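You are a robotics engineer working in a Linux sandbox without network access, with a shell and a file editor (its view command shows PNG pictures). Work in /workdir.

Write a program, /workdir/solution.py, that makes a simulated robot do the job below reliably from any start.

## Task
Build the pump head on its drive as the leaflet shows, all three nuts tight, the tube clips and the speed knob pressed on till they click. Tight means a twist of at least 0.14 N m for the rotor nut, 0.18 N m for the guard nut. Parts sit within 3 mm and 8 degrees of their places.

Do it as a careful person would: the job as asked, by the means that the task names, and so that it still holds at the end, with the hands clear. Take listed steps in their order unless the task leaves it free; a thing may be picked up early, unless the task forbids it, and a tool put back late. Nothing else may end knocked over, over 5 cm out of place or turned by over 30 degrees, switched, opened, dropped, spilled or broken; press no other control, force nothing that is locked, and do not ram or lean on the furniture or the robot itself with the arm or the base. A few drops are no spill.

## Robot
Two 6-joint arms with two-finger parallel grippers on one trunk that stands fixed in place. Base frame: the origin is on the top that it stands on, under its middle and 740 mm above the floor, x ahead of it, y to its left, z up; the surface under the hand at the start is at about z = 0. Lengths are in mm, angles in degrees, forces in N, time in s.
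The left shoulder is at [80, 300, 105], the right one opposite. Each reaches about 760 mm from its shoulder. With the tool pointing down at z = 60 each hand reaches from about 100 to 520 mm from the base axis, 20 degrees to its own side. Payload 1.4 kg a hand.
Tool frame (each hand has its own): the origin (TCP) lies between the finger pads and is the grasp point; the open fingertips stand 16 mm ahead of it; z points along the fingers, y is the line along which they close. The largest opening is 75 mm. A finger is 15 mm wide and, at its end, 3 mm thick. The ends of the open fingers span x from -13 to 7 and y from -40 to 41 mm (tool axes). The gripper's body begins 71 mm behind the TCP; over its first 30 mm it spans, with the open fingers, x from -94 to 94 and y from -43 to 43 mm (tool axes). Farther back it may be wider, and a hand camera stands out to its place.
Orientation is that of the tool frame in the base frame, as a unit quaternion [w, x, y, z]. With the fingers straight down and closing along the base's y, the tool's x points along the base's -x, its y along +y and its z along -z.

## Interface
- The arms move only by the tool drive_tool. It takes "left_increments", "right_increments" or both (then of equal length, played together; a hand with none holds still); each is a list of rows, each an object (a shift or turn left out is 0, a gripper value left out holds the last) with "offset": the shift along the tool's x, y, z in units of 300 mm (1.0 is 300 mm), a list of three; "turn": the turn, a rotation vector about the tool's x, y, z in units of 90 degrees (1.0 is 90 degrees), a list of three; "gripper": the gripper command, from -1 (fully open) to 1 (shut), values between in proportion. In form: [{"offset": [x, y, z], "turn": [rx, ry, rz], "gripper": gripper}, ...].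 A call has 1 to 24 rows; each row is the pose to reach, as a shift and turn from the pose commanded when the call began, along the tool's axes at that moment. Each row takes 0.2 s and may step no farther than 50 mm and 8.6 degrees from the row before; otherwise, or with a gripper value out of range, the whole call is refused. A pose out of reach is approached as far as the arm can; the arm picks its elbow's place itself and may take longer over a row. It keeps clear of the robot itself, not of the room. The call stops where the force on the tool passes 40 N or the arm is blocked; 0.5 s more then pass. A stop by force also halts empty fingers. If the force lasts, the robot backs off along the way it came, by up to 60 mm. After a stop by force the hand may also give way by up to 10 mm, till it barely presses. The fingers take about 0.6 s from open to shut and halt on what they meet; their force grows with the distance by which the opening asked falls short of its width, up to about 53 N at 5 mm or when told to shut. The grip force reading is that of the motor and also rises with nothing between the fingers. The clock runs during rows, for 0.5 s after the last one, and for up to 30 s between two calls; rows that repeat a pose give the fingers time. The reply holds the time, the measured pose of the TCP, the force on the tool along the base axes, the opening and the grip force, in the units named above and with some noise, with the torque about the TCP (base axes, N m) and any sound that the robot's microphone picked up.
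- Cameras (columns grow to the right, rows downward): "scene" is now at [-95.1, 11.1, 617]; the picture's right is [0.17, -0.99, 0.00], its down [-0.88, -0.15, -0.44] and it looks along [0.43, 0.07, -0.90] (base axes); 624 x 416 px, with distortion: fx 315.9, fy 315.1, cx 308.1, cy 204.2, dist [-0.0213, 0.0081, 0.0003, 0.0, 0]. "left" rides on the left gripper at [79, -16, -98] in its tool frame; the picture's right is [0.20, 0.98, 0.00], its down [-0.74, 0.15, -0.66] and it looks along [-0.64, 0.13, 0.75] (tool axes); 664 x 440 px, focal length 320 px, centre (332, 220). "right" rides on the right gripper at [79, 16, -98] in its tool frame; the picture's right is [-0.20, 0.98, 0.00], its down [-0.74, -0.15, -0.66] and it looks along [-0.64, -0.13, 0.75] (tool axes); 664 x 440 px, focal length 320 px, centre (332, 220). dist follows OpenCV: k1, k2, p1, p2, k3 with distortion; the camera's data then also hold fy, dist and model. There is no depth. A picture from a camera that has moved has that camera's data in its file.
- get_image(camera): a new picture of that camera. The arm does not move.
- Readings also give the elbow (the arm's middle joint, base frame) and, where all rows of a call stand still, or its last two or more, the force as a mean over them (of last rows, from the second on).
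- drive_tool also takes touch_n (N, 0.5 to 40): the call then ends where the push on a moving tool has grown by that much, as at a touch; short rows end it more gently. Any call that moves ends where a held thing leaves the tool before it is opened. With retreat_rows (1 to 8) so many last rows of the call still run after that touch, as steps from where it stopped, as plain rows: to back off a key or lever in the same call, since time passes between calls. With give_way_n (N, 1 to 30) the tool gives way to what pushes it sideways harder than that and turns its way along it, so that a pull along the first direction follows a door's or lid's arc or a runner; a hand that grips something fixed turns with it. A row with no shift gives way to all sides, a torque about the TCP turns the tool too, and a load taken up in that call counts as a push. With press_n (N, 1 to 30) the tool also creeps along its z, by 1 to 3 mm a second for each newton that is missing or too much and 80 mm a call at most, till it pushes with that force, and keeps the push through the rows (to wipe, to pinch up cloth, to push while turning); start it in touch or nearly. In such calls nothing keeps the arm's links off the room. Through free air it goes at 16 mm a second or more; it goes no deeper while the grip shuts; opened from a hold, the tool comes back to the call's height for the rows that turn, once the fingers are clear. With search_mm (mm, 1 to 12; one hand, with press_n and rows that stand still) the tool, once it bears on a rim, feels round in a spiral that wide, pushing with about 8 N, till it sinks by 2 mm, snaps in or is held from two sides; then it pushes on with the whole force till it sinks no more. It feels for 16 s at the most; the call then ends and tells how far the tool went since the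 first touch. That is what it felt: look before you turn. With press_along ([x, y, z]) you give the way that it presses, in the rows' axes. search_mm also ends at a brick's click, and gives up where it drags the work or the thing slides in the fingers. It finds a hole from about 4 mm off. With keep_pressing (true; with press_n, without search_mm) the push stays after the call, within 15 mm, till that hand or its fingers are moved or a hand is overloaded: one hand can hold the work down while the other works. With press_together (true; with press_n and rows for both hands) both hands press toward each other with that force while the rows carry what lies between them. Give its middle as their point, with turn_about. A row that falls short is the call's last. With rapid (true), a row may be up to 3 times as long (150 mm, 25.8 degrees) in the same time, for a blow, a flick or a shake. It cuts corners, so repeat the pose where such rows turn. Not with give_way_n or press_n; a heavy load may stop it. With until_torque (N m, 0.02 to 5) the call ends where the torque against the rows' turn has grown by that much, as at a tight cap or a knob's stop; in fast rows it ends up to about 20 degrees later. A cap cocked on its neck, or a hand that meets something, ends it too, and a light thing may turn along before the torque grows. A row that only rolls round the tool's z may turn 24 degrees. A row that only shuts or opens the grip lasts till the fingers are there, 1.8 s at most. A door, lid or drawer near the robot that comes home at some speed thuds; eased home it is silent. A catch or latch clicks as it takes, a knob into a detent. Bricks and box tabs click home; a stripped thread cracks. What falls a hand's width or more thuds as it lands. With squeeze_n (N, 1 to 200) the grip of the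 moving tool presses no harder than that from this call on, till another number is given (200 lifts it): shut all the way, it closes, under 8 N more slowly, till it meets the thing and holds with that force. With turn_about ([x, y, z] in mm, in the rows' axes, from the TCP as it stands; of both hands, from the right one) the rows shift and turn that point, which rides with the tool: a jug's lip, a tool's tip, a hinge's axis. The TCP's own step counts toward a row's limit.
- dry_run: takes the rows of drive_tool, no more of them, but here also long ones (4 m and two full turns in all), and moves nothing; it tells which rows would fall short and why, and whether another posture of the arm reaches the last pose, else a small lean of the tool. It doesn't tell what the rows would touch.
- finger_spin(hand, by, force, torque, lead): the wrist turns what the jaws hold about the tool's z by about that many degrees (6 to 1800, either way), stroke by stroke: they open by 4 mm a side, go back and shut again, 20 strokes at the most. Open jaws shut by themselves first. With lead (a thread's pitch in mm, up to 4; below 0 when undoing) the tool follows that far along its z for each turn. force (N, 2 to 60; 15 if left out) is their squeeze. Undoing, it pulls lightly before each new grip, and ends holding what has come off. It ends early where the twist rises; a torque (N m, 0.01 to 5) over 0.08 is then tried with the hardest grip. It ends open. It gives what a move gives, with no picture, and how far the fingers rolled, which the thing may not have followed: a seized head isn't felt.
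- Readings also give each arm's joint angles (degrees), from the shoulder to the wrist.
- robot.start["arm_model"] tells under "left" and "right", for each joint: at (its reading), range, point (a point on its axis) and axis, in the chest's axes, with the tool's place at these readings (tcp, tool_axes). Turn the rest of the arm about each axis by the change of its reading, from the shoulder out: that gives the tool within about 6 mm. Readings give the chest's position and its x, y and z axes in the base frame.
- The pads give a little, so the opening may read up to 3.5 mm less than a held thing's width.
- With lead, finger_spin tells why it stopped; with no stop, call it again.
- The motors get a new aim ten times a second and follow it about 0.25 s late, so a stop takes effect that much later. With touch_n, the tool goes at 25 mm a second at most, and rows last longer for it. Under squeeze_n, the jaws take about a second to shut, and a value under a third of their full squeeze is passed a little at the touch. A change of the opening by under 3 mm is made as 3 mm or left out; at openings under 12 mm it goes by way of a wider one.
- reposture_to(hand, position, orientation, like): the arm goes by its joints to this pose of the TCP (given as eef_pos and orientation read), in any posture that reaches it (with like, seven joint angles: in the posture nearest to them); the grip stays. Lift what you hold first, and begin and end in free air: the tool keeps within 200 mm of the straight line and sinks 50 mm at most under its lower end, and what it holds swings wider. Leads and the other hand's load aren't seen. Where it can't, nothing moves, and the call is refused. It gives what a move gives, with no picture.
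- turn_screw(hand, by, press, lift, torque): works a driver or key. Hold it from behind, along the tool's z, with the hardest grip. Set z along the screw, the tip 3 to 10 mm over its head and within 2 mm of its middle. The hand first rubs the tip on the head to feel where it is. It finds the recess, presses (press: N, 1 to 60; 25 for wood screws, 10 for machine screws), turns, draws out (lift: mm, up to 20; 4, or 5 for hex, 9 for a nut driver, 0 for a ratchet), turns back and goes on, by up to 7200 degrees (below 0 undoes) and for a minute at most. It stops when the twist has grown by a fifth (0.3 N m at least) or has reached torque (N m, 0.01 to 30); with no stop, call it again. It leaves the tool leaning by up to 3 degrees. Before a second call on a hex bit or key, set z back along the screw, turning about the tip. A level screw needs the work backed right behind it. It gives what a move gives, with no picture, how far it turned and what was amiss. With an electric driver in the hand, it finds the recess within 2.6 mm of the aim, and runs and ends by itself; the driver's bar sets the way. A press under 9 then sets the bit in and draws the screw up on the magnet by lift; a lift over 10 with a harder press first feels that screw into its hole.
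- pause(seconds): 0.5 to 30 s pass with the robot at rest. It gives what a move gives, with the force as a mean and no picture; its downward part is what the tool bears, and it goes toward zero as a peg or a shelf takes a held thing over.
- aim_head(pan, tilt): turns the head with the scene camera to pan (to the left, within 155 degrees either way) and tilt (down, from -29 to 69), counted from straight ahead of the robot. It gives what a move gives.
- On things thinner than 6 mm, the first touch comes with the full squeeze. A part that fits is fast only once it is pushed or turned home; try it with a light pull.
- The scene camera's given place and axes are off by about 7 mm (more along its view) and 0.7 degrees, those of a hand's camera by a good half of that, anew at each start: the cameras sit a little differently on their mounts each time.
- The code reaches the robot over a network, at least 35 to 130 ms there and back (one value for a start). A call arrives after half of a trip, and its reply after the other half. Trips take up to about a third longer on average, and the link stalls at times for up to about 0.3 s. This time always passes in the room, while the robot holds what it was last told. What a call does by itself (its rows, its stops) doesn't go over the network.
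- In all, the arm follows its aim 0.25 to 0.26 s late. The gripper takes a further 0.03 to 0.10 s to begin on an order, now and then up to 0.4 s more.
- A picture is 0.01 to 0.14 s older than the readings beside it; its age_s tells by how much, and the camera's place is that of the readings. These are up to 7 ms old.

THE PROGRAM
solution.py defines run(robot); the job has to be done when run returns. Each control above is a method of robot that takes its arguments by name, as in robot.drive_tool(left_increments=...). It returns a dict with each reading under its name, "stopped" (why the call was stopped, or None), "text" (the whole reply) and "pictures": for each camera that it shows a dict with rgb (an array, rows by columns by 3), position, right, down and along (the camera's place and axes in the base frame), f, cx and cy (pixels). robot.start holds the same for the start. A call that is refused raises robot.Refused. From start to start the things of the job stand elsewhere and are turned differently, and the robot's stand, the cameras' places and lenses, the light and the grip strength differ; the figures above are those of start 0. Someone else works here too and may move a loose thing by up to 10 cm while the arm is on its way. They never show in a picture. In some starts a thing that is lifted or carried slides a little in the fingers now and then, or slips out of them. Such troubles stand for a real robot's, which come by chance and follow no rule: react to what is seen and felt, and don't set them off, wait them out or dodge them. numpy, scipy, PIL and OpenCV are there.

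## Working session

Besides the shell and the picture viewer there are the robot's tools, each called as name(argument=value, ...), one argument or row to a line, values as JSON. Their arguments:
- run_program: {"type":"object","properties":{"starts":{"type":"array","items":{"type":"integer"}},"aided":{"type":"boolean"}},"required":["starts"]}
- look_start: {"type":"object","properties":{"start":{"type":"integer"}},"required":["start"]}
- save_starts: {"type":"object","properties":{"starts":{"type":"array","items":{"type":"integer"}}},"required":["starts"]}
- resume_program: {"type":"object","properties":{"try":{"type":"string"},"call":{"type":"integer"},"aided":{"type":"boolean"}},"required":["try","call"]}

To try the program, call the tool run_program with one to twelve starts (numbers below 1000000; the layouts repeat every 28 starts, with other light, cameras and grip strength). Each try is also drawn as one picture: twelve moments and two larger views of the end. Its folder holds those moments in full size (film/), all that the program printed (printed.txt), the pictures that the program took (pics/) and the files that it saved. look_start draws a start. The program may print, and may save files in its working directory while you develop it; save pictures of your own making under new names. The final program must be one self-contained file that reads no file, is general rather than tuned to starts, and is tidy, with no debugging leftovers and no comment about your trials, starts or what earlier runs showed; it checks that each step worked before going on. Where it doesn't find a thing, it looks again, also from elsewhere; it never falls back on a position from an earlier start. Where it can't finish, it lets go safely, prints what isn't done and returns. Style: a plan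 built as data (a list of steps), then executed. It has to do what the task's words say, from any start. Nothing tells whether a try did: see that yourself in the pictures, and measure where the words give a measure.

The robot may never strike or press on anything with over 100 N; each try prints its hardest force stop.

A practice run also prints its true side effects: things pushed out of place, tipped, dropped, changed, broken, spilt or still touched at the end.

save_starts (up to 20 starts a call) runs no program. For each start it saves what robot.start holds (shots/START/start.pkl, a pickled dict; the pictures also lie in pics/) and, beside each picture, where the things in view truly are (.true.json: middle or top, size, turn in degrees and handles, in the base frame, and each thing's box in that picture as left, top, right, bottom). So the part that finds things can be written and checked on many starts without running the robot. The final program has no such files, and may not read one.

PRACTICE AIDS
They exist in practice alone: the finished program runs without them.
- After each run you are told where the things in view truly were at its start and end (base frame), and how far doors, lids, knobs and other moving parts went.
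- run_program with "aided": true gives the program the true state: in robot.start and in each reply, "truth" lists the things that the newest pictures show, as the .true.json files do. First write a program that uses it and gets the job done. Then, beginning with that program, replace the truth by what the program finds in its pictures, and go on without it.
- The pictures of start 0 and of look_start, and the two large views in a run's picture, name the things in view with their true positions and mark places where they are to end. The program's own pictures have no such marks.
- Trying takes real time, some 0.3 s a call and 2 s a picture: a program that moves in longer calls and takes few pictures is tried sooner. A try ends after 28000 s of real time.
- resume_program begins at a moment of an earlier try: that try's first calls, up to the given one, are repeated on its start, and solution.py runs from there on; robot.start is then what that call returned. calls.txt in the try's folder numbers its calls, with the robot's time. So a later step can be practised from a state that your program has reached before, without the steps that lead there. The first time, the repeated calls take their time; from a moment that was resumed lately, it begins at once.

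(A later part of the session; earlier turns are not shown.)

```bash
cd /workdir; cat src/f_arm.py src/g_space.py
```

```text
# ---------------------------------------------------------------- the arms

class Setback(Exception):
    """An action has not worked out and is to be tried afresh."""


OPEN = 75.0
ROW_STEP, ROW_TURN, ROWS = 46.0, 8.0, 24
PLAY = np.array([0.09, 0.07, 0.09, 0.12, 0.12, 0.15])
PRELOAD = np.array([0.7, 1.0, 1.3, 1.2, 1.0, 1.0])


class Link:
    """The calls to the robot, and its newest readings."""

    def __init__(self, robot):
        self.robot, self.readings = robot, robot.start

    def call(self, name, **arguments):
        try:
            reply = getattr(self.robot, name)(**arguments)
        except self.robot.Refused as refusal:
            raise Setback(f"{name} was refused: {refusal}") from refusal
        if "left_eef_pos" in reply:
            self.readings = reply
        return reply

    def picture(self, camera):
        return Picture(self.call("get_image", camera=camera)["pictures"][camera])


def paced(poses, speed):
    """Shares of a path for rows that start and end gently."""
    distances, angles = gap(poses[:-1], poses[1:])
    effort = np.r_[0, np.cumsum(np.maximum(distances / ROW_STEP, angles / ROW_TURN) + 1e-6)]
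    steps = np.r_[0.5, np.ones(max(int(np.ceil(effort[-1] / speed - 0.9)), 0)), 0.4]
    return np.interp(np.cumsum(steps) / steps.sum() * effort[-1], effort, np.arange(len(poses)))


def along(path, places):
    return np.stack([np.interp(places, np.arange(len(path)), column) for column in np.transpose(path)], axis=-1)


class Arm:
    """One arm. Joint angles are those that it reads; poses are true ones, as far as the filter knows them."""

    def __init__(self, link, filter_, hand):
        self.link, self.filter, self.hand = link, filter_, hand
        self.offset = filter_.add([1.0, 1.0, 1.0, 2.5, 2.5, 2.5])
        self.flex = filter_.add([0, 0.03, 0.06, 0.1, 0.35, 0], [0, 0.04, 0.1, 0.17, 0.6, 0])
        self.base = filter_.add([7, 5, 4, 0.5, 0.5, 0.1])
        self.play = filter_.add(PLAY)
        self.mount = filter_.add([3, 3, 3, 0.4, 0.4, 0.4])
        self.given_mount = inv(self.read_pose()) @ Picture(link.readings["pictures"][hand]).given_pose
        self.command, self.lag = self.read_pose(), np.zeros(6)
        self.joints = joint_angles(hand, self.command)
        self.held = self.grasp = None
        self.barred = []

    def reading(self, name):
        return self.link.readings[f"{self.hand}_{name}"]

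    def read_pose(self):
        w, x, y, z = self.reading("orientation")
        return frame(Rotation.from_quat([x, y, z, w]).as_matrix(), self.reading("eef_pos"))

    @property
    def opening(self):
        return float(self.reading("opening"))

    @property
    def aim(self):
        """The joint angles at which the present command would come to rest in free air."""
        return joint_angles(self.hand, self.command) + self.lag

    def _error(self, joints):
        mean = self.filter.mean
        return mean[self.offset] + mean[self.play] + mean[self.flex] * gravity_torques(joints)

    def _footing(self):
        base = shift(*arm_base(self.hand))
        return Estimate.exact(base) @ self.filter.twist(self.base) @ Estimate.exact(inv(base))

    def frames(self, joints):
        return self._footing().pose @ np.array(link_frames(self.hand, joints + self._error(joints)))

    def solve(self, poses):
        true = joint_angles(self.hand, inv(self._footing().pose) @ poses)
        return true - self._error(true - self._error(true))

    def locate(self):
        frames = link_frames(self.hand, self.joints + self._error(self.joints))
        turns = np.array([adjoint(inv(frames[6]) @ frames[i])[:, 3 + JOINT_AXES[i]] for i in range(6)]).T
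        slope = np.zeros((6, STATES))
        slope[:, self.offset] = slope[:, self.play] = turns
        slope[:, self.flex] = turns * gravity_torques(self.joints)
        return self._footing() @ Estimate(frames[6], slope)

    @property
    def pose(self):
        return self.frames(self.joints)[6]

    def lens(self):
        """The camera in the tool's frame."""
        return Estimate.exact(self.given_mount) @ self.filter.twist(self.mount)

    def camera(self):
        return self.locate() @ self.lens()

    def picture(self):
        picture = self.link.picture(self.hand)
        self.joints = joint_angles(self.hand, picture.given_pose @ inv(self.given_mount))
        return picture

    def balls(self, joints, opening, load=None):
        """Balls that fill the hand with its load, the wrist, and the forearm with the upper arm."""
        frames = self.frames(joints)
        hand = hand_balls(self.hand, opening)
        groups = [(6, hand if load is None else np.concatenate([hand, load]))] + list(LINK_BALLS.items())
        return [np.concatenate([apply(frames[link], balls[:, :3]),
                                np.broadcast_to(balls[:, 3:], frames.shape[1:-2] + (len(balls), 1))], axis=-1)
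                for link, balls in groups]

    def _increments(self, poses):
        return [{"offset": (twist[:3] / 300).tolist(), "turn": (twist[3:] / 90).tolist()}
                for twist in to_twist(inv(self.command) @ poses)]

    def admits(self, rows):
        """Asks the robot whether it would let the arm through these rows, and bars the first that it wouldn't."""
        rows = np.asarray(rows)[np.unique(np.linspace(0, len(rows) - 1, ROWS).round().astype(int))]
        increments = self._increments(tool_pose(self.hand, rows - self.lag))
        objection = re.search(r"\(row (\d+): the arm would meet", self.link.call("dry_run", **{f"{self.hand}_increments": increments})["text"])
        if objection:
            self.barred.append(rows[int(objection.group(1)) - 1])
        return not objection

    def play_rows(self, rows, opening=None, **options):
        """Runs rows of joint angles; tells whether all of them ran. A row that falls short is a setback."""
        poses = tool_pose(self.hand, np.asarray(rows) - self.lag)
        for first in range(0, len(poses), ROWS):
            some = poses[first:first + ROWS]
            increments = self._increments(some)
            if opening is not None:
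                increments[0]["gripper"] = float(np.clip(1 - 2 * opening / OPEN, -1, 1))
            reply = self.link.call("drive_tool", **{f"{self.hand}_increments": increments}, **options)
            before, self.command = self.joints, some[-1]
            self.joints = joint_angles(self.hand, self.read_pose())
            self.filter.fade(self.play, 0.95 * np.exp(-np.abs(self.joints - before).max() / 15), PLAY)
            short = any("out of reach" in key for key in reply)
            if short or reply["stopped"]:
                self.command, self.lag = self.read_pose(), np.zeros(6)
            if short:
                self.barred.append(self.joints)
                raise Setback("the arm fell short of a pose")
            if reply["stopped"]:
                return False
        return True

    def rows_through(self, waypoints, speed=1.0):
        """Rows from the present aim through joint angles, slowing down at each of them."""
        rows, start = [], self.aim
        for end in waypoints:
            path = np.linspace(start, end, 40)
            rows.extend(along(path, paced(tool_pose(self.hand, path), speed)))
            start = end
        return rows

    def move(self, waypoints, opening=None, speed=1.0):
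        if not self.play_rows(self.rows_through(waypoints, speed), opening):
            raise Setback("the arm met something on its way")

    def line_rows(self, goal, step):
        """Rows on the straight way from the present aim to a pose."""
        start = self.frames(self.aim)[6]
        distance, angle = gap(start, goal)
        count = int(max(distance / step, angle / (ROW_TURN * min(step / 15, 1)))) + 1
        rows = self.solve(np.array([blend(start, goal, (i + 1) / count) for i in range(count)]))
        if joint_room(rows).min() < 0:
            raise Setback("a straight move is out of the arm's reach")
        return rows

    def slide(self, goal, step=12.0, opening=None):
        if not self.play_rows(self.line_rows(goal, step), opening):
            raise Setback("the hand met something")

    def grip(self, opening, squeeze=200):
        self.play_rows([self.aim], opening, squeeze_n=squeeze)

    def settle(self, goal, point=(0, 0, 8), tolerance=0.5, tries=4):
        """Comes down onto a pose with the friction of every joint taken up the same way, and learns what is left."""
        joints, above = self.solve(np.array([goal, raised(goal, 7)]))
        rise = above - joints
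        preload = np.where(rise < -0.15, -1, 1) * np.maximum(np.abs(rise), PRELOAD)
        if joint_room(joints) < 0:
            raise Setback("a pose is out of the arm's reach")
        for _ in range(tries):
            rows = self.rows_through([joints + preload], 0.5) + [joints + preload * share for share in (0.7, 0.45, 0.2, 0)]
            if not self.play_rows(rows):
                raise Setback("the hand met something")
            miss = apply(self.pose, point) - apply(goal, point)
            good = norm(miss * (1, 1, 0.4)) < tolerance and gap(self.pose, goal)[1] < 1.5 * tolerance
            self.lag = self.lag + (self.joints - joints) * (1.0 if good else 0.85)
            if good:
                break
        return miss


# ---------------------------------------------------------------- keeping clear

FAR = 40.0
TRAVEL_MARGIN = 12.0


def robot_shape():
    shape = Shape().column(0, 0, 57, 0, 14).column(0, 0, 48, 0, 35).column(0, 0, 36, 0, 150).column(0, 0, 50, 150, 560)
    for hand in SIDE:
        shape.column(*arm_base(hand)[:2], 58, 0, 140).block(*arm_base(hand)[:2], 76, 204, 0, 3)
    return shape


ROBOT = robot_shape()
HEAD = Shape().block(-50, 0, 170, 170, 530, 700)


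def ball_gaps(first, second):
    """The least gap between two sets of balls, for each of the first's leading indices."""
    distances = norm(first[..., :, None, :3] - second[..., None, :, :3], axis=-1)
    return (distances - first[..., :, None, 3] - second[..., None, :, 3]).min(axis=(-1, -2))


def body_balls(thing):
    """Small balls on a held thing's corners, in the tool's frame."""
    corners = thing.shape.corners
    corners = corners[np.unique((corners / 5).round(), axis=0, return_index=True)[1]]
    return np.c_[apply(thing.within_parent().pose, corners), np.full(len(corners), 1.5)]


class Space:
    """The bench with the solids on it and the other arm, as one arm has to keep clear of them."""

    def __init__(self, arm, bodies, other_balls):
        self.arm, self.other_balls = arm, other_balls
        self.bodies = []
        for shape, pose in bodies + [(ROBOT, np.eye(4)), (HEAD, np.eye(4))]:
            hulls = [apply(pose, hull) for hull in shape.hulls]
            low, high = np.array([hull.min(axis=0) for hull in hulls]), np.array([hull.max(axis=0) for hull in hulls])
            self.bodies.append((moved_solids(shape.solids, pose).astype(np.float32), low, high))

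    def clearance(self, balls, far=FAR):
        """The least gap between any of the balls and the bench or a solid, for each leading index."""
        flat = balls.reshape(-1, 4).astype(np.float32)
        gaps = np.minimum(flat[:, 2] - flat[:, 3], far)
        tops, bottoms = (flat[:, :3] + flat[:, 3:] + far).T.copy(), (flat[:, :3] - flat[:, 3:] - far).T.copy()
        for solids, low, high in self.bodies:
            near = np.flatnonzero(np.all((tops > low.min(axis=0)[:, None]) & (bottoms < high.max(axis=0)[:, None]), axis=0))
            for planes, solid_low, solid_high in zip(solids, low, high) if len(near) else ():
                some = near[np.all((tops[:, near] > solid_low[:, None]) & (bottoms[:, near] < solid_high[:, None]), axis=0)]
                beyond = np.maximum(flat[some, :3] @ planes[:, :3].T + planes[:, 3], -5).max(axis=1, initial=-5)
                boxed = norm(np.maximum(np.maximum(solid_low - flat[some, :3], flat[some, :3] - solid_high), 0), axis=1)
                gaps[some] = np.minimum(gaps[some], np.where(beyond > 0, np.maximum(beyond, boxed), beyond) - flat[some, 3])
        return gaps.reshape(balls.shape[:-1]).min(axis=-1)

    def room(self, joints, opening, load=None, far=FAR):
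        """The clearance of the arm at each set of joint angles; below zero where it can't be."""
        room = np.full(joints.shape[:-1], -50.0)
        fit = joint_room(joints) > 1.5
        for barred in self.arm.barred:
            fit &= np.abs(joints - barred).max(axis=-1) > 6
        if fit.any():
            hand, upper, forearm, wrist = self.arm.balls(joints[fit], opening, load)
            coarse = np.concatenate([hand[:, :2 * len(FINGER_BALLS):3], hand[:, hand[0, :, 3] > 12], wrist], axis=1)
            limits = [self.clearance(np.concatenate([hand, wrist, forearm, upper[:, 3:]], axis=1), far),
                      ball_gaps(coarse, upper) - 18, ball_gaps(np.concatenate([coarse, forearm], axis=1), self.other_balls) - 25]
            room[fit] = np.min(limits, axis=0)
        return room

    def route(self, goal, opening, load=None):
        """Joint angles to pass through from the present aim to the goal."""
        start, rng = self.arm.aim, np.random.default_rng(1)
        ends = np.array([start, goal])
        end_poses = self.arm.frames(ends)[6]
        end_room = self.room(ends, opening, load)
        if end_room[1] < -3:
            raise Setback("there is no room for the arm where it is to go")

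        def free(path):
            away = norm(self.arm.frames(path)[6][:, None, :3, 3] - end_poses[:, :3, 3], axis=-1)
            wanted = np.minimum((end_room - 1.5 + 0.25 * away).min(axis=1), TRAVEL_MARGIN)
            return self.room(path, opening, load, TRAVEL_MARGIN + 1) >= wanted

        lifted = [self.arm.solve(raised(end_poses, height)) for height in (30, 70, 120)]
        drawn_in = [ends + (0, -back, bend, -10, 0, 0) for back, bend in ((12, 0), (25, 10), (40, 25), (25, -15))]
        nodes = np.concatenate(lifted + drawn_in)
        for count in (0, 40, 200):
            middles = start + (goal - start) * rng.random((count, 1)) + (0, -15, 0, -15, 0, 0)
            nodes = np.concatenate([nodes, middles + rng.normal(size=(count, 6)) * (20, 15, 20, 20, 15, 30)])
            nodes = nodes[joint_room(nodes) > 2]
            nodes = nodes[free(nodes)] if len(nodes) else nodes
            way = self._shortest(np.concatenate([ends, nodes]), free)
            if way is not None:
                return way
        raise Setback("no free way was found for the arm")

    @staticmethod
    def _shortest(nodes, free):
        """The shortest free way from the first node to the second, checking only the edges that it would use."""
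        sweeps = norm((nodes[:, None] - nodes) * (7, 7, 6, 4, 3, 2.5), axis=-1)
        costs, checked = sweeps + 60, set()
        while len(checked) < 120:
            lengths, before = dijkstra(costs, indices=0, return_predecessors=True)
            if not np.isfinite(lengths[1]):
                return None
            way = [1]
            while way[0]:
                way.insert(0, before[way[0]])
            for edge in zip(way, way[1:]):
                if edge not in checked:
                    checked.add(edge)
                    if not free(np.linspace(*nodes[list(edge)], int(sweeps[edge] / 12) + 2)).all():
                        costs[edge] = np.inf
                        break
            else:
                return nodes[way[1:]]
        return None
```

```bash
cd /workdir; cat src/h_bench.py src/j_carry.py
```

```text
# ---------------------------------------------------------------- the bench as the program knows it

Shot = namedtuple("Shot", "picture camera arm")
GOOD_MATCH = 0.42
SLACK_LOOSE, SLACK_HELD = (3, 3, 0.5, 1, 1, 5), (3, 0.3, 3, 1, 8, 1)
SLACK_FIXTURE = (2, 2, 0.1, 0.05, 0.05, 0.8)
VIEW_RAY = unit(np.array([0.0, -0.2, 1.0]))
FIXTURES = ("drive", "leaflet", "board", "rack")
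TOPS = {"drive": (112, 70, DECK), "board": (68, 92, BOARD_TOP), "guard": (78, 28, GUARD_HEIGHT)}
BEHIND_LEAFLET = Shape().block(290, 0, 200, 2400, 0, 900).block(0, 780, 1400, 400, 0, 90)
BEYOND_RACK = Shape().block(270, 0, 420, 400, 0, 100).block(280, -260, 420, 200, 0, 30)


def parked(arm):
    return np.array([50.0 * SIDE[arm.hand], -45, 32, -27, 0, 0])


class Bench:
    """The arms and the things, and the looks that keep their estimates true."""

    def __init__(self, robot, parts):
        self.link, self.filter = Link(robot), Filter()
        self.arms = [Arm(self.link, self.filter, hand) for hand in SIDE]
        self.head_mount = self.filter.add([6, 6, 10, 0.6, 0.6, 0.6])
        self.things = [Thing(self.filter, name, KINDS[kind]) for name, kind in [*zip(FIXTURES, FIXTURES), *parts]]
        self.drive, self.leaflet, self.board, self.rack = self.things[:4]
        self.refuted, self.unseen, self.stand = [], None, None

    def named(self, name):
        return next(thing for thing in self.things if thing.name == name)

    def placed(self, but=()):
        return [thing for thing in self.things if thing.known and thing not in but]

    def other(self, arm):
        return self.arms[1 - self.arms.index(arm)]

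    def bodies(self, but=()):
        """Shapes and poses of all that stands on the bench, with the wall and the neighbours' apparatus."""
        bodies = [(thing.shape, thing.pose) for thing in self.placed(but)]
        if self.leaflet.known:
            bodies.append((BEHIND_LEAFLET, self.leaflet.pose))
            if self.rack.known:
                bodies.append((BEYOND_RACK, frame(self.leaflet.pose[:3, :3], self.rack.pose[:3, 3]) @ rot_z(-90)))
        return bodies + ([(GUARD_STAND, self.stand)] if self.stand is not None else [])

    def space(self, arm, but=(), alone=False):
        """What an arm has to keep clear of; alone, the other arm counts as parked."""
        other = self.other(arm)
        balls = np.concatenate(other.balls(parked(other) if alone else other.joints, OPEN))
        return Space(arm, self.bodies([arm.held, *but]), balls[balls[:, 3] > 7])

    # ---- pictures

    def shoot(self, arm=None):
        """A picture of an arm's camera or of the head's."""
        if arm:
            return Shot(arm.picture(), arm.camera, arm)
        picture = self.link.picture("scene")
        return Shot(picture, lambda: Estimate.exact(picture.given_pose) @ self.filter.twist(self.head_mount), None)

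    def blockers(self, shot, shape, pose, but=()):
        """The solids that may hide a shape from a camera, in the camera's frame."""
        eye, solids = shot.camera().pose, [np.zeros((0, FACES, 4))]
        target = apply(inv(eye) @ pose, shape.centre)
        if shot.arm:
            solids.append(moved_solids(gripper_shape(round(shot.arm.opening, 1)).solids, inv(shot.arm.lens().pose)))
        for thing in self.placed(but):
            place = inv(eye) @ thing.pose
            centre = apply(place, thing.shape.centre)
            nearest = unit(target) * np.clip(centre @ unit(target), 0, norm(target))
            if norm(centre - nearest) < thing.shape.radius + shape.radius:
                solids.append(moved_solids(thing.shape.solids, place))
        return np.concatenate(solids)

    def top_view(self, shot):
        bodies = [(ROBOT, np.eye(4))] + ([(gripper_shape(round(shot.arm.opening, 1)), shot.arm.pose)] if shot.arm else [])
        balls = [group for arm in self.arms for group in arm.balls(arm.joints, arm.opening)[arm is shot.arm:]]
        return TopView(shot.picture, shot.camera().pose, bodies, np.concatenate(balls))

    def see_fingers(self, shot):
        arm = shot.arm
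        shape, expected = gripper_shape(round(arm.opening, 1)), arm.lens().inverse()
        found = shot.picture.match(shape, [(expected.pose, self.filter.spread(expected) + MATCH_FLOOR)], [])
        if found and found[0][0].quality > 0.6:
            self.filter.take_match(lambda: arm.lens().inverse(), found[0][0], (0, 0, 0), 2.5)

    def take_match(self, shot, thing, match):
        doubt = 1.0 if shot.arm and thing not in self.things[1:4] else 4.0
        self.filter.take_match(lambda: shot.camera().inverse() @ thing.locate(), match, thing.shape.centre, doubt)

    def see(self, shot, thing, slack=None):
        """Matches a thing near where it is expected. True if it is there, False if not, None if out of sight."""
        if slack is None:
            slack = SLACK_HELD if thing.parent in self.arms else SLACK_FIXTURE if thing.name in FIXTURES else SLACK_LOOSE
        expected = shot.camera().inverse() @ thing.locate()
        tight = self.filter.spread(expected) + MATCH_FLOOR
        loose = tight + spread_in(thing.within_parent().pose, thing.shape.centre, slack)
        blockers = self.blockers(shot, thing.shape, thing.pose, [thing])
        outline = shot.picture.outline(thing.shape, expected.pose, blockers)
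        if outline.weights.sum() < 22 or outline.share < 0.15:
            return None
        stayed, moved = (shot.picture.match(thing.shape, [(expected.pose, cov)], blockers, 2) for cov in (tight, loose))
        if not stayed or not moved:
            return None
        has_moved = moved[0][0].quality > stayed[0][0].quality + 0.06
        match = (moved if has_moved else stayed)[0][0]
        if match.quality < GOOD_MATCH + 0.05 * has_moved:
            return False
        if has_moved:
            thing.loosen(slack)
        self.take_match(shot, thing, match)
        return True

    def look(self, arm, things):
        """Takes a picture and matches the things in it, in this order."""
        shot = self.shoot(arm)
        return {thing: self.see(shot, thing) for thing in things if thing.known}

    def best_guess(self, shot, thing, guesses, keep):
        """The best match out of guessed poses with their sigmas, and the guess that led to it."""
        camera, leads = shot.camera(), {}
        for pose, sigmas in guesses:
            expected = camera.inverse() @ Estimate.exact(pose)
            leads[id(expected.pose)] = (expected.pose, self.filter.spread(expected) + spread_in(pose, thing.shape.centre, sigmas),
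                                        pose, sigmas)
        blockers = self.blockers(shot, thing.shape, guesses[0][0], [thing, *self.riders(thing)])
        found = shot.picture.match(thing.shape, [lead[:2] for lead in leads.values()], blockers, keep)
        return (found[0][0], leads[id(found[0][1])][2:]) if found else (None, None)

    def adopt(self, shot, thing, match, guess):
        thing.put(*guess)
        self.take_match(shot, thing, match)
        thing.hand_to(None)
        if thing.name == "guard" and thing.pose[2, 3] > GUARD_REST / 2:
            self.stand = thing.pose

    def riders(self, thing):
        return [other for other in self.things if thing in (other.parent, getattr(other.parent, "parent", None))]

    def supports(self, point):
        """The heights at which something might stand near a point."""
        heights = {0.0}
        for thing in self.placed():
            local = apply(inv(thing.pose), point)
            if thing.name in TOPS and np.all(np.abs(local[:2]) < np.array(TOPS[thing.name][:2]) + 12):
                heights.add(round(thing.pose[2, 3] + TOPS[thing.name][2], 1))
        return sorted(heights)

    def guesses(self, thing, reach):
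        """Poses with sigmas in which a thing might rest on the line of sight to where it is thought to be."""
        shape, eye, sight = thing.shape, thing.seen_from, thing.centre - thing.seen_from
        step = float(np.clip(900 / shape.radius, 10, 30))
        for rest in thing.kind.rests:
            stand = resting(shape, rest.turn)
            tilting = 8 if rest.cost is None and rest.period == 360 else 1.5
            for height in [GUARD_REST, 0.0] if thing.name == "guard" else self.supports(thing.centre):
                place = eye + sight * (height + apply(stand, shape.centre)[2] - eye[2]) / sight[2]
                for yaw in np.arange(0, max(rest.period, 1), step):
                    yield (shift(place[0], place[1], height) @ rot_z(yaw) @ stand,
                           (reach, reach, 0.3 * tilting, tilting, tilting, 0.4 * step if rest.period else 0.01))

    def identify(self, shot, thing, reach):
        """Finds from close by how a thing rests, within a reach of where it is thought to be."""
        match, guess = self.best_guess(shot, thing, list(self.guesses(thing, reach)), 8)
        if match is None or match.quality < GOOD_MATCH + 0.05 or match.share < 0.5:
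            return False
        if thing.shape.radius <= 25 and self.top_view(shot).likeliest_colour(thing.shape, match.pose) != thing.kind.colour:
            return False
        self.adopt(shot, thing, match, guess)
        thing.seen_close, thing.seen_from = True, shot.camera().pose[:3, 3]
        return True

    # ---- searching

    def is_refuted(self, kind, point):
        return any(kind is other and norm((point - spot)[:2]) < 25 for other, spot in self.refuted)

    def find_large(self, shot, view, thing):
        kind, options = thing.kind, []
        for foot in (GUARD_REST,) if thing.name == "guard" else (0,):
            for _, pose in view.sweep(kind, foot, 5):
                flat = (0.02, 0.02, 0.02) if thing.name in FIXTURES else (0.5, 1, 1)
                guesses = [(pose @ turn, (5, 5, *flat, 250 / kind.shape.radius))
                           for turn in rot_z([0, 180] if thing is self.drive else [0])]
                match, guess = self.best_guess(shot, thing, guesses, 3)
                if match and match.share > 0.4 and not self.is_refuted(kind, apply(pose, kind.shape.centre)):
                    colour = view.colour_share(kind, view.eye @ match.pose)
                    options.append((match.quality * min(0.4 + 1.5 * colour, 1), match, guess))
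        if options and max(option[0] for option in options) > 0.36:
            self.adopt(shot, thing, *max(options, key=lambda option: option[0])[1:])
            thing.seen_from = view.eye[:3, 3]

    def find_small(self, view, things):
        kinds = {id(thing.kind): thing.kind for thing in things}.values()
        leads = sorted(((score, kind, point) for kind in kinds for score, point in view.spots(kind, 8)), key=lambda lead: -lead[0])
        for score, kind, point in leads:
            thing = next((thing for thing in things if thing.kind is kind and not thing.known), None)
            taken = any(norm((other.centre - point)[:2]) < 18 for other in self.placed() if other.shape.radius < 25)
            if thing and score > 0.16 and not taken and not self.is_refuted(kind, point):
                stand, eye = resting(kind.shape, kind.rests[0].turn), view.eye[:3, 3]
                height = self.supports(point)[-1]
                point = eye + (point - eye) * (height + 12 - eye[2]) / (point - eye)[2]
                thing.put(shift(point[0], point[1], height) @ stand, (6, 6, 5, 1, 1, 1))
                thing.seen_from = eye

    def search(self, shot):
        """Places the things whose places aren't known, as far as a picture shows them."""
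        view = self.top_view(shot)
        missing = [thing for thing in self.things if thing.anchor is None]
        for thing in sorted(missing, key=lambda thing: (thing.name not in FIXTURES, thing.name not in FIXTURES and -thing.shape.radius)):
            if thing.shape.radius > 25:
                view.cover(self.bodies())
                self.find_large(shot, view, thing)
        view.cover([body for body in self.bodies([self.board, self.named("guard")]) if body[0] is not GUARD_STAND])
        self.find_small(view, [thing for thing in missing if thing.shape.radius <= 25])
        self.unseen &= ~cv2.erode(np.uint8(view.in_sight(12)), np.ones((5, 5))).astype(bool)

    def survey(self):
        """Searches the bench with the head's camera, afresh for all that no hand's camera has seen."""
        for arm in self.arms:
            self.travel(arm, parked(arm))
        shot = self.shoot()
        for thing in [self.drive] + self.things[4:]:
            if thing.known and not thing.parent and not (thing.seen_close and self.still_there(shot, thing)):
                thing.forget()
        self.unseen = np.ones(GRID.shape[:2], bool)
        self.search(shot)

    def still_there(self, shot, thing):
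        return thing is not self.drive or self.see(shot, thing) is not False

    def hunt(self, thing):
        """Finds a thing, if need be by looking with the hands' cameras at what the head's doesn't see."""
        self.survey()
        for _ in range(7):
            if thing.known:
                return
            cells = GRID[::3, ::3] + 12 * UP
            room = self.space(self.arms[0], [self.board]).clearance(np.concatenate([cells, 0 * cells[..., :1]], axis=-1)[:, :, None])
            reach = np.min([norm(cells - arm_base(hand), axis=-1) for hand in SIDE], axis=0)
            wanted = self.unseen & ((room > 8) & (reach < 520) & (cells[..., 0] > 80)).repeat(3, 0).repeat(3, 1)[:len(GRID), :GRID.shape[1]]
            if wanted.sum() < 10:
                self.unseen[:] = True
                continue
            from_drive = norm(GRID - self.drive.centre, axis=-1) if self.drive.known else norm(GRID - (300, 0, 0), axis=-1)
            target = GRID[peaks(disc_mean(wanted, 45) * wanted * np.exp(-from_drive / 120), 0, 1)[0]]
            near = norm(GRID - target, axis=-1)
            points = GRID[wanted & (near < 90)]
            self.unseen &= near > 25
            try:
                self.search(self.shoot(self.go_to_view(points[::len(points) // 30 + 1] + 12 * UP, 240, [])))
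            except Setback:
                self.unseen &= near > 70
        if not thing.known:
            self.refuted.clear()
            raise Setback(f"the {thing.name} is nowhere to be seen")

    # ---- going places

    def travel(self, arm, joints, opening=None):
        """Brings an arm to joint angles on a free way, after parking the other one."""
        other = self.other(arm)
        if np.abs(other.joints - parked(other)).max() > 10 and np.abs(joints - parked(arm)).max() > 10:
            self.travel(other, parked(other))
        if np.abs(joints - arm.aim).max() < 0.5 and opening is None:
            return
        load = body_balls(arm.held) if arm.held else None
        for _ in range(4):
            way = self.space(arm).route(joints, max(arm.opening, opening or 0), load)
            if arm.admits(arm.rows_through(way)):
                return arm.move(way, opening)
        raise Setback("the robot's own body is in the arm's way")

    def viewpoints(self, arm, points, distance, earlier, but):
        """Joint angles from which an arm's camera sees points well and not as before, with their costs."""
        middle = points.mean(axis=0)
        bearings, tilts = np.meshgrid(np.arange(0, 360, 15), (-15, 0, 15, 30, 45, 60))
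        poses, lens = pointing(bearings.ravel(), tilts.ravel()), arm.lens().pose
        sights = (poses @ lens)[:, :3, :3] @ VIEW_RAY
        poses[:, :3, 3] = middle - sights * distance - (poses @ lens)[:, :3, 3]
        joints = arm.solve(poses)
        room = self.space(arm, alone=True).room(joints, OPEN, body_balls(arm.held) if arm.held else None)
        costs = (np.abs(angle_between(sights, -UP) - 35) / 12 + np.abs(joints - arm.joints).max(axis=1) / 60
                 + np.maximum(20 - joint_room(joints), 0) / 8 + np.maximum(25 - room, 0) / 6)
        for sight in earlier:
            costs += 8 * np.exp(-angle_between(sights, sight) / 20)
        solids = np.concatenate([moved_solids(other.shape.solids, other.pose) for other in self.placed(but)] + [ROBOT.solids])
        return [(costs[i] + 12 * hidden(middle - sights[i] * distance, points, solids).mean(), arm, joints[i], sights[i])
                for i in np.flatnonzero((room > 10) & (joint_room(joints) > 4))]

    def go_to_view(self, points, distance, earlier, arms=None, but=()):
        """Brings a camera to a new view of points, and notes its line of sight among the earlier ones."""
        for farther in (1, 1.4, 1.9):
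            views = [view for arm in arms or self.arms for view in self.viewpoints(arm, points, distance * farther, earlier, but)]
            for _, arm, joints, sight in sorted(views, key=lambda view: view[0])[:3]:
                try:
                    self.travel(arm, joints, None if arm.held else OPEN)
                except Setback:
                    continue
                earlier.append(sight)
                return arm
        raise Setback("no good view is in reach")

    def view(self, thing, distance, earlier, arms=None):
        """A picture of a thing from a new side."""
        corners = thing.shape.corners
        points = apply(thing.pose, corners[np.linspace(0, len(corners) - 1, min(len(corners), 32)).astype(int)]) + UP
        return self.shoot(self.go_to_view(points, distance, earlier, arms, [thing]))


# ---------------------------------------------------------------- choosing grasps

Site = namedtuple("Site", "pose heights tipping cost")
Hold = namedtuple("Hold", "cost turn gap lean")
Leg = namedtuple("Leg", "arm grasp take put site")
LIFT = (0, 5, 20, 45)
LEG_COST = 25.0
LOWEST = np.array([(87, 0, -108, 19), (-84, 0, -46, 11), (4, 0, 12, 1.5), (-4, 0, 12, 1.5)])


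def posture_costs(arm, poses, heights):
    """Costs of tool poses that are left straight upward, from the joints' room and the bench top alone."""
    room = joint_room(arm.solve(raised(poses[None], np.array([0, heights[-1]]).reshape((2,) + (1,) * (poses.ndim - 2))))).min(axis=0)
    above = (apply(poses, LOWEST[:, :3])[..., 2] - LOWEST[:, 3]).min(axis=-1)
    tilt = np.degrees(np.arctan2(-poses[..., 2, 0], -poses[..., 2, 2]))
    costs = np.maximum(16 - room, 0) ** 2 / 25 + ((tilt - 10) / 22) ** 2 + (np.degrees(poses[..., 2, 1]) / 8) ** 2
    return np.where((room > 4) & (above > 0.8) & (poses[..., 2, 2] < -0.3), costs, np.inf)


def crowding_costs(space, poses, heights, opening):
    room = space.room(space.arm.solve(raised(poses[None], np.array(heights, float)[:, None])), opening, far=10)
    costs = 12 * np.exp((0.8 - room[1:].min(axis=0)) / 2) + 3 * np.exp((0.8 - room[0]) / 1.5)
    return np.where(room.min(axis=0) > 0.6, costs, np.inf)


def best_hold(space, site, turns, grasp_pose, width, gaps=(7, 3)):
    """The best of a thing's like turns for a grasp at a site, and how far the fingers can open there."""
    poses = site.pose @ turns @ grasp_pose
    costs = posture_costs(space.arm, poses, site.heights)
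    some = np.argsort(costs)[:np.isfinite(costs).sum()]
    best = Hold(np.inf, None, 0, 0)
    for extra, gap_ in enumerate(gaps):
        some = some[costs[some] + 4 * extra < best.cost]
        if len(some):
            total = costs[some] + 4 * extra + crowding_costs(space, poses[some], site.heights, min(width + 2 * gap_, OPEN))
            if total.min() < best.cost:
                best = Hold(total.min(), turns[some[total.argmin()]], gap_, 0)
    return best


class CarryPlanner:
    """Finds the grasps that bring a thing from one site to another, by way of resting sites if need be."""

    def __init__(self, bench, thing, sites):
        self.kind, self.sites = thing.kind, sites
        self.spaces = [bench.space(arm, [thing], alone=True) for arm in bench.arms]
        grasps_ = self.kind.grasps
        self.own_costs = np.array([grasp.cost for grasp in grasps_], float)
        poses = np.array([grasp.pose for grasp in grasps_])
        self.costs = np.array([[posture_costs(arm, site.pose @ self.kind.turns[:, None] @ poses, site.heights).min(axis=0)
                                for arm in bench.arms] for site in sites])
        self.extra = np.zeros(self.costs.shape)
        for arm, shunned in thing.shunned:
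            distances, angles = gap(shunned, sites[0].pose @ self.kind.turns[:, None] @ poses)
            self.extra[0, bench.arms.index(arm)] += 12 * np.exp(-(distances / 6 + angles / 15).min(axis=0))
        self.costs += self.extra
        self.holds = {}
        index = {(tuple(apply(grasp.pose, (0, 10, 0)).round(2) - grasp.pose[:3, 3].round(2)), tuple(grasp.point),
                  round(norm(grasp.pose[:3, 3] - grasp.point)), grasp.tilt): i for i, grasp in enumerate(grasps_)}
        self.leaned = {lean: np.array([index.get(key[:3] + (wrap(key[3] + lean),), i) for key, i in index.items()])
                       for lean in (0, -10, 10, -20, 20, -30, 30)}

    def _put_costs(self):
        """For each site, arm and grasp the cost of letting go there, and the lean with which the thing is let go."""
        leans = np.array(list(self.leaned))
        tipping = np.array([site.tipping for site in self.sites])[:, None, None]
        costs = np.array([np.where(abs(lean) <= tipping, self.costs[:, :, others] + abs(lean) / 5, np.inf)
                          for lean, others in self.leaned.items()])
        return costs.min(axis=0) + self.own_costs, leans[costs.argmin(axis=0)]

    def _check(self, key):
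        site, arm, index = key
        grasp = self.kind.grasps[index]
        gaps = (3,) if site == len(self.sites) - 1 else (7, 3)
        self.holds[key] = best_hold(self.spaces[arm], self.sites[site], self.kind.turns, grasp.pose, grasp.width, gaps)
        self.costs[key] = self.holds[key].cost + self.extra[key]

    def first_leg(self):
        """The first leg of the cheapest way and that way's cost; clearances are checked only where it leads."""
        while True:
            put, leans = self._put_costs()
            count = len(self.sites)
            legs = (self.costs.reshape(count, 1, -1) + put.reshape(1, count, -1))
            weights = legs.min(axis=2) + LEG_COST + np.array([site.cost for site in self.sites])
            lengths, before = dijkstra(weights, indices=0, return_predecessors=True)
            if not np.isfinite(lengths[-1]):
                return None, np.inf
            way = [count - 1]
            while way[0]:
                way.insert(0, before[way[0]])
            keys = []
            for source, target in zip(way, way[1:]):
                arm, index = np.unravel_index(legs[source, target].argmin(), put.shape[1:])
                lean = leans[target, arm, index]
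                keys.append(((source, arm, index), (target, arm, self.leaned[lean][index]), lean))
            unchecked = [key for take, put_, _ in keys for key in (take, put_) if key not in self.holds]
            if not unchecked:
                take, put_, lean = keys[0]
                return Leg(self.spaces[take[1]].arm, take[2], self.holds[take], self.holds[put_]._replace(lean=lean),
                           self.sites[put_[0]]), lengths[-1]
            for key in unchecked:
                self._check(key)


def resting_sites(bench, thing):
    """Free places on the bench where a thing may be put down to be grasped afresh, in each way that it can rest."""
    hulls = [apply(pose, hull) for shape, pose in bench.bodies([thing]) + [(ROBOT, np.eye(4))] for hull in shape.hulls]
    floor = np.ones(GRID.shape[:2], np.uint8)
    for hull in hulls:
        if hull[:, 2].min() < 100:
            cv2.fillConvexPoly(floor, cv2.convexHull(np.int32((hull - GRID[0, 0])[:, 1::-1] / CELL)), 0)
    room = np.where(GRID[..., 0] > 110, CELL * cv2.distanceTransform(floor, cv2.DIST_L2, 5) - thing.shape.radius, 0)
    left, right = (norm(GRID - arm_base(hand) * (1, 1, 0), axis=-1) for hand in SIDE)
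    sites = []
    for reaches in (left, right, np.maximum(left, right) - 90, np.maximum(left, right) - 90):
        costs = np.where(room > 12, np.abs(reaches - 270) / 15 + np.maximum(70 - room, 0) / 6, np.inf)
        if np.isfinite(costs.min()):
            spot = GRID[np.unravel_index(costs.argmin(), costs.shape)]
            room = np.where(norm(GRID - spot, axis=-1) < 60, 0, room)
            sites += [Site(shift(*spot) @ rot_z(yaw) @ resting(thing.shape, rest.turn), LIFT, rest.tipping, rest.cost)
                      for rest in thing.kind.rests if rest.cost is not None for yaw in np.arange(0, max(rest.period, 1), 30)]
    return sites
```

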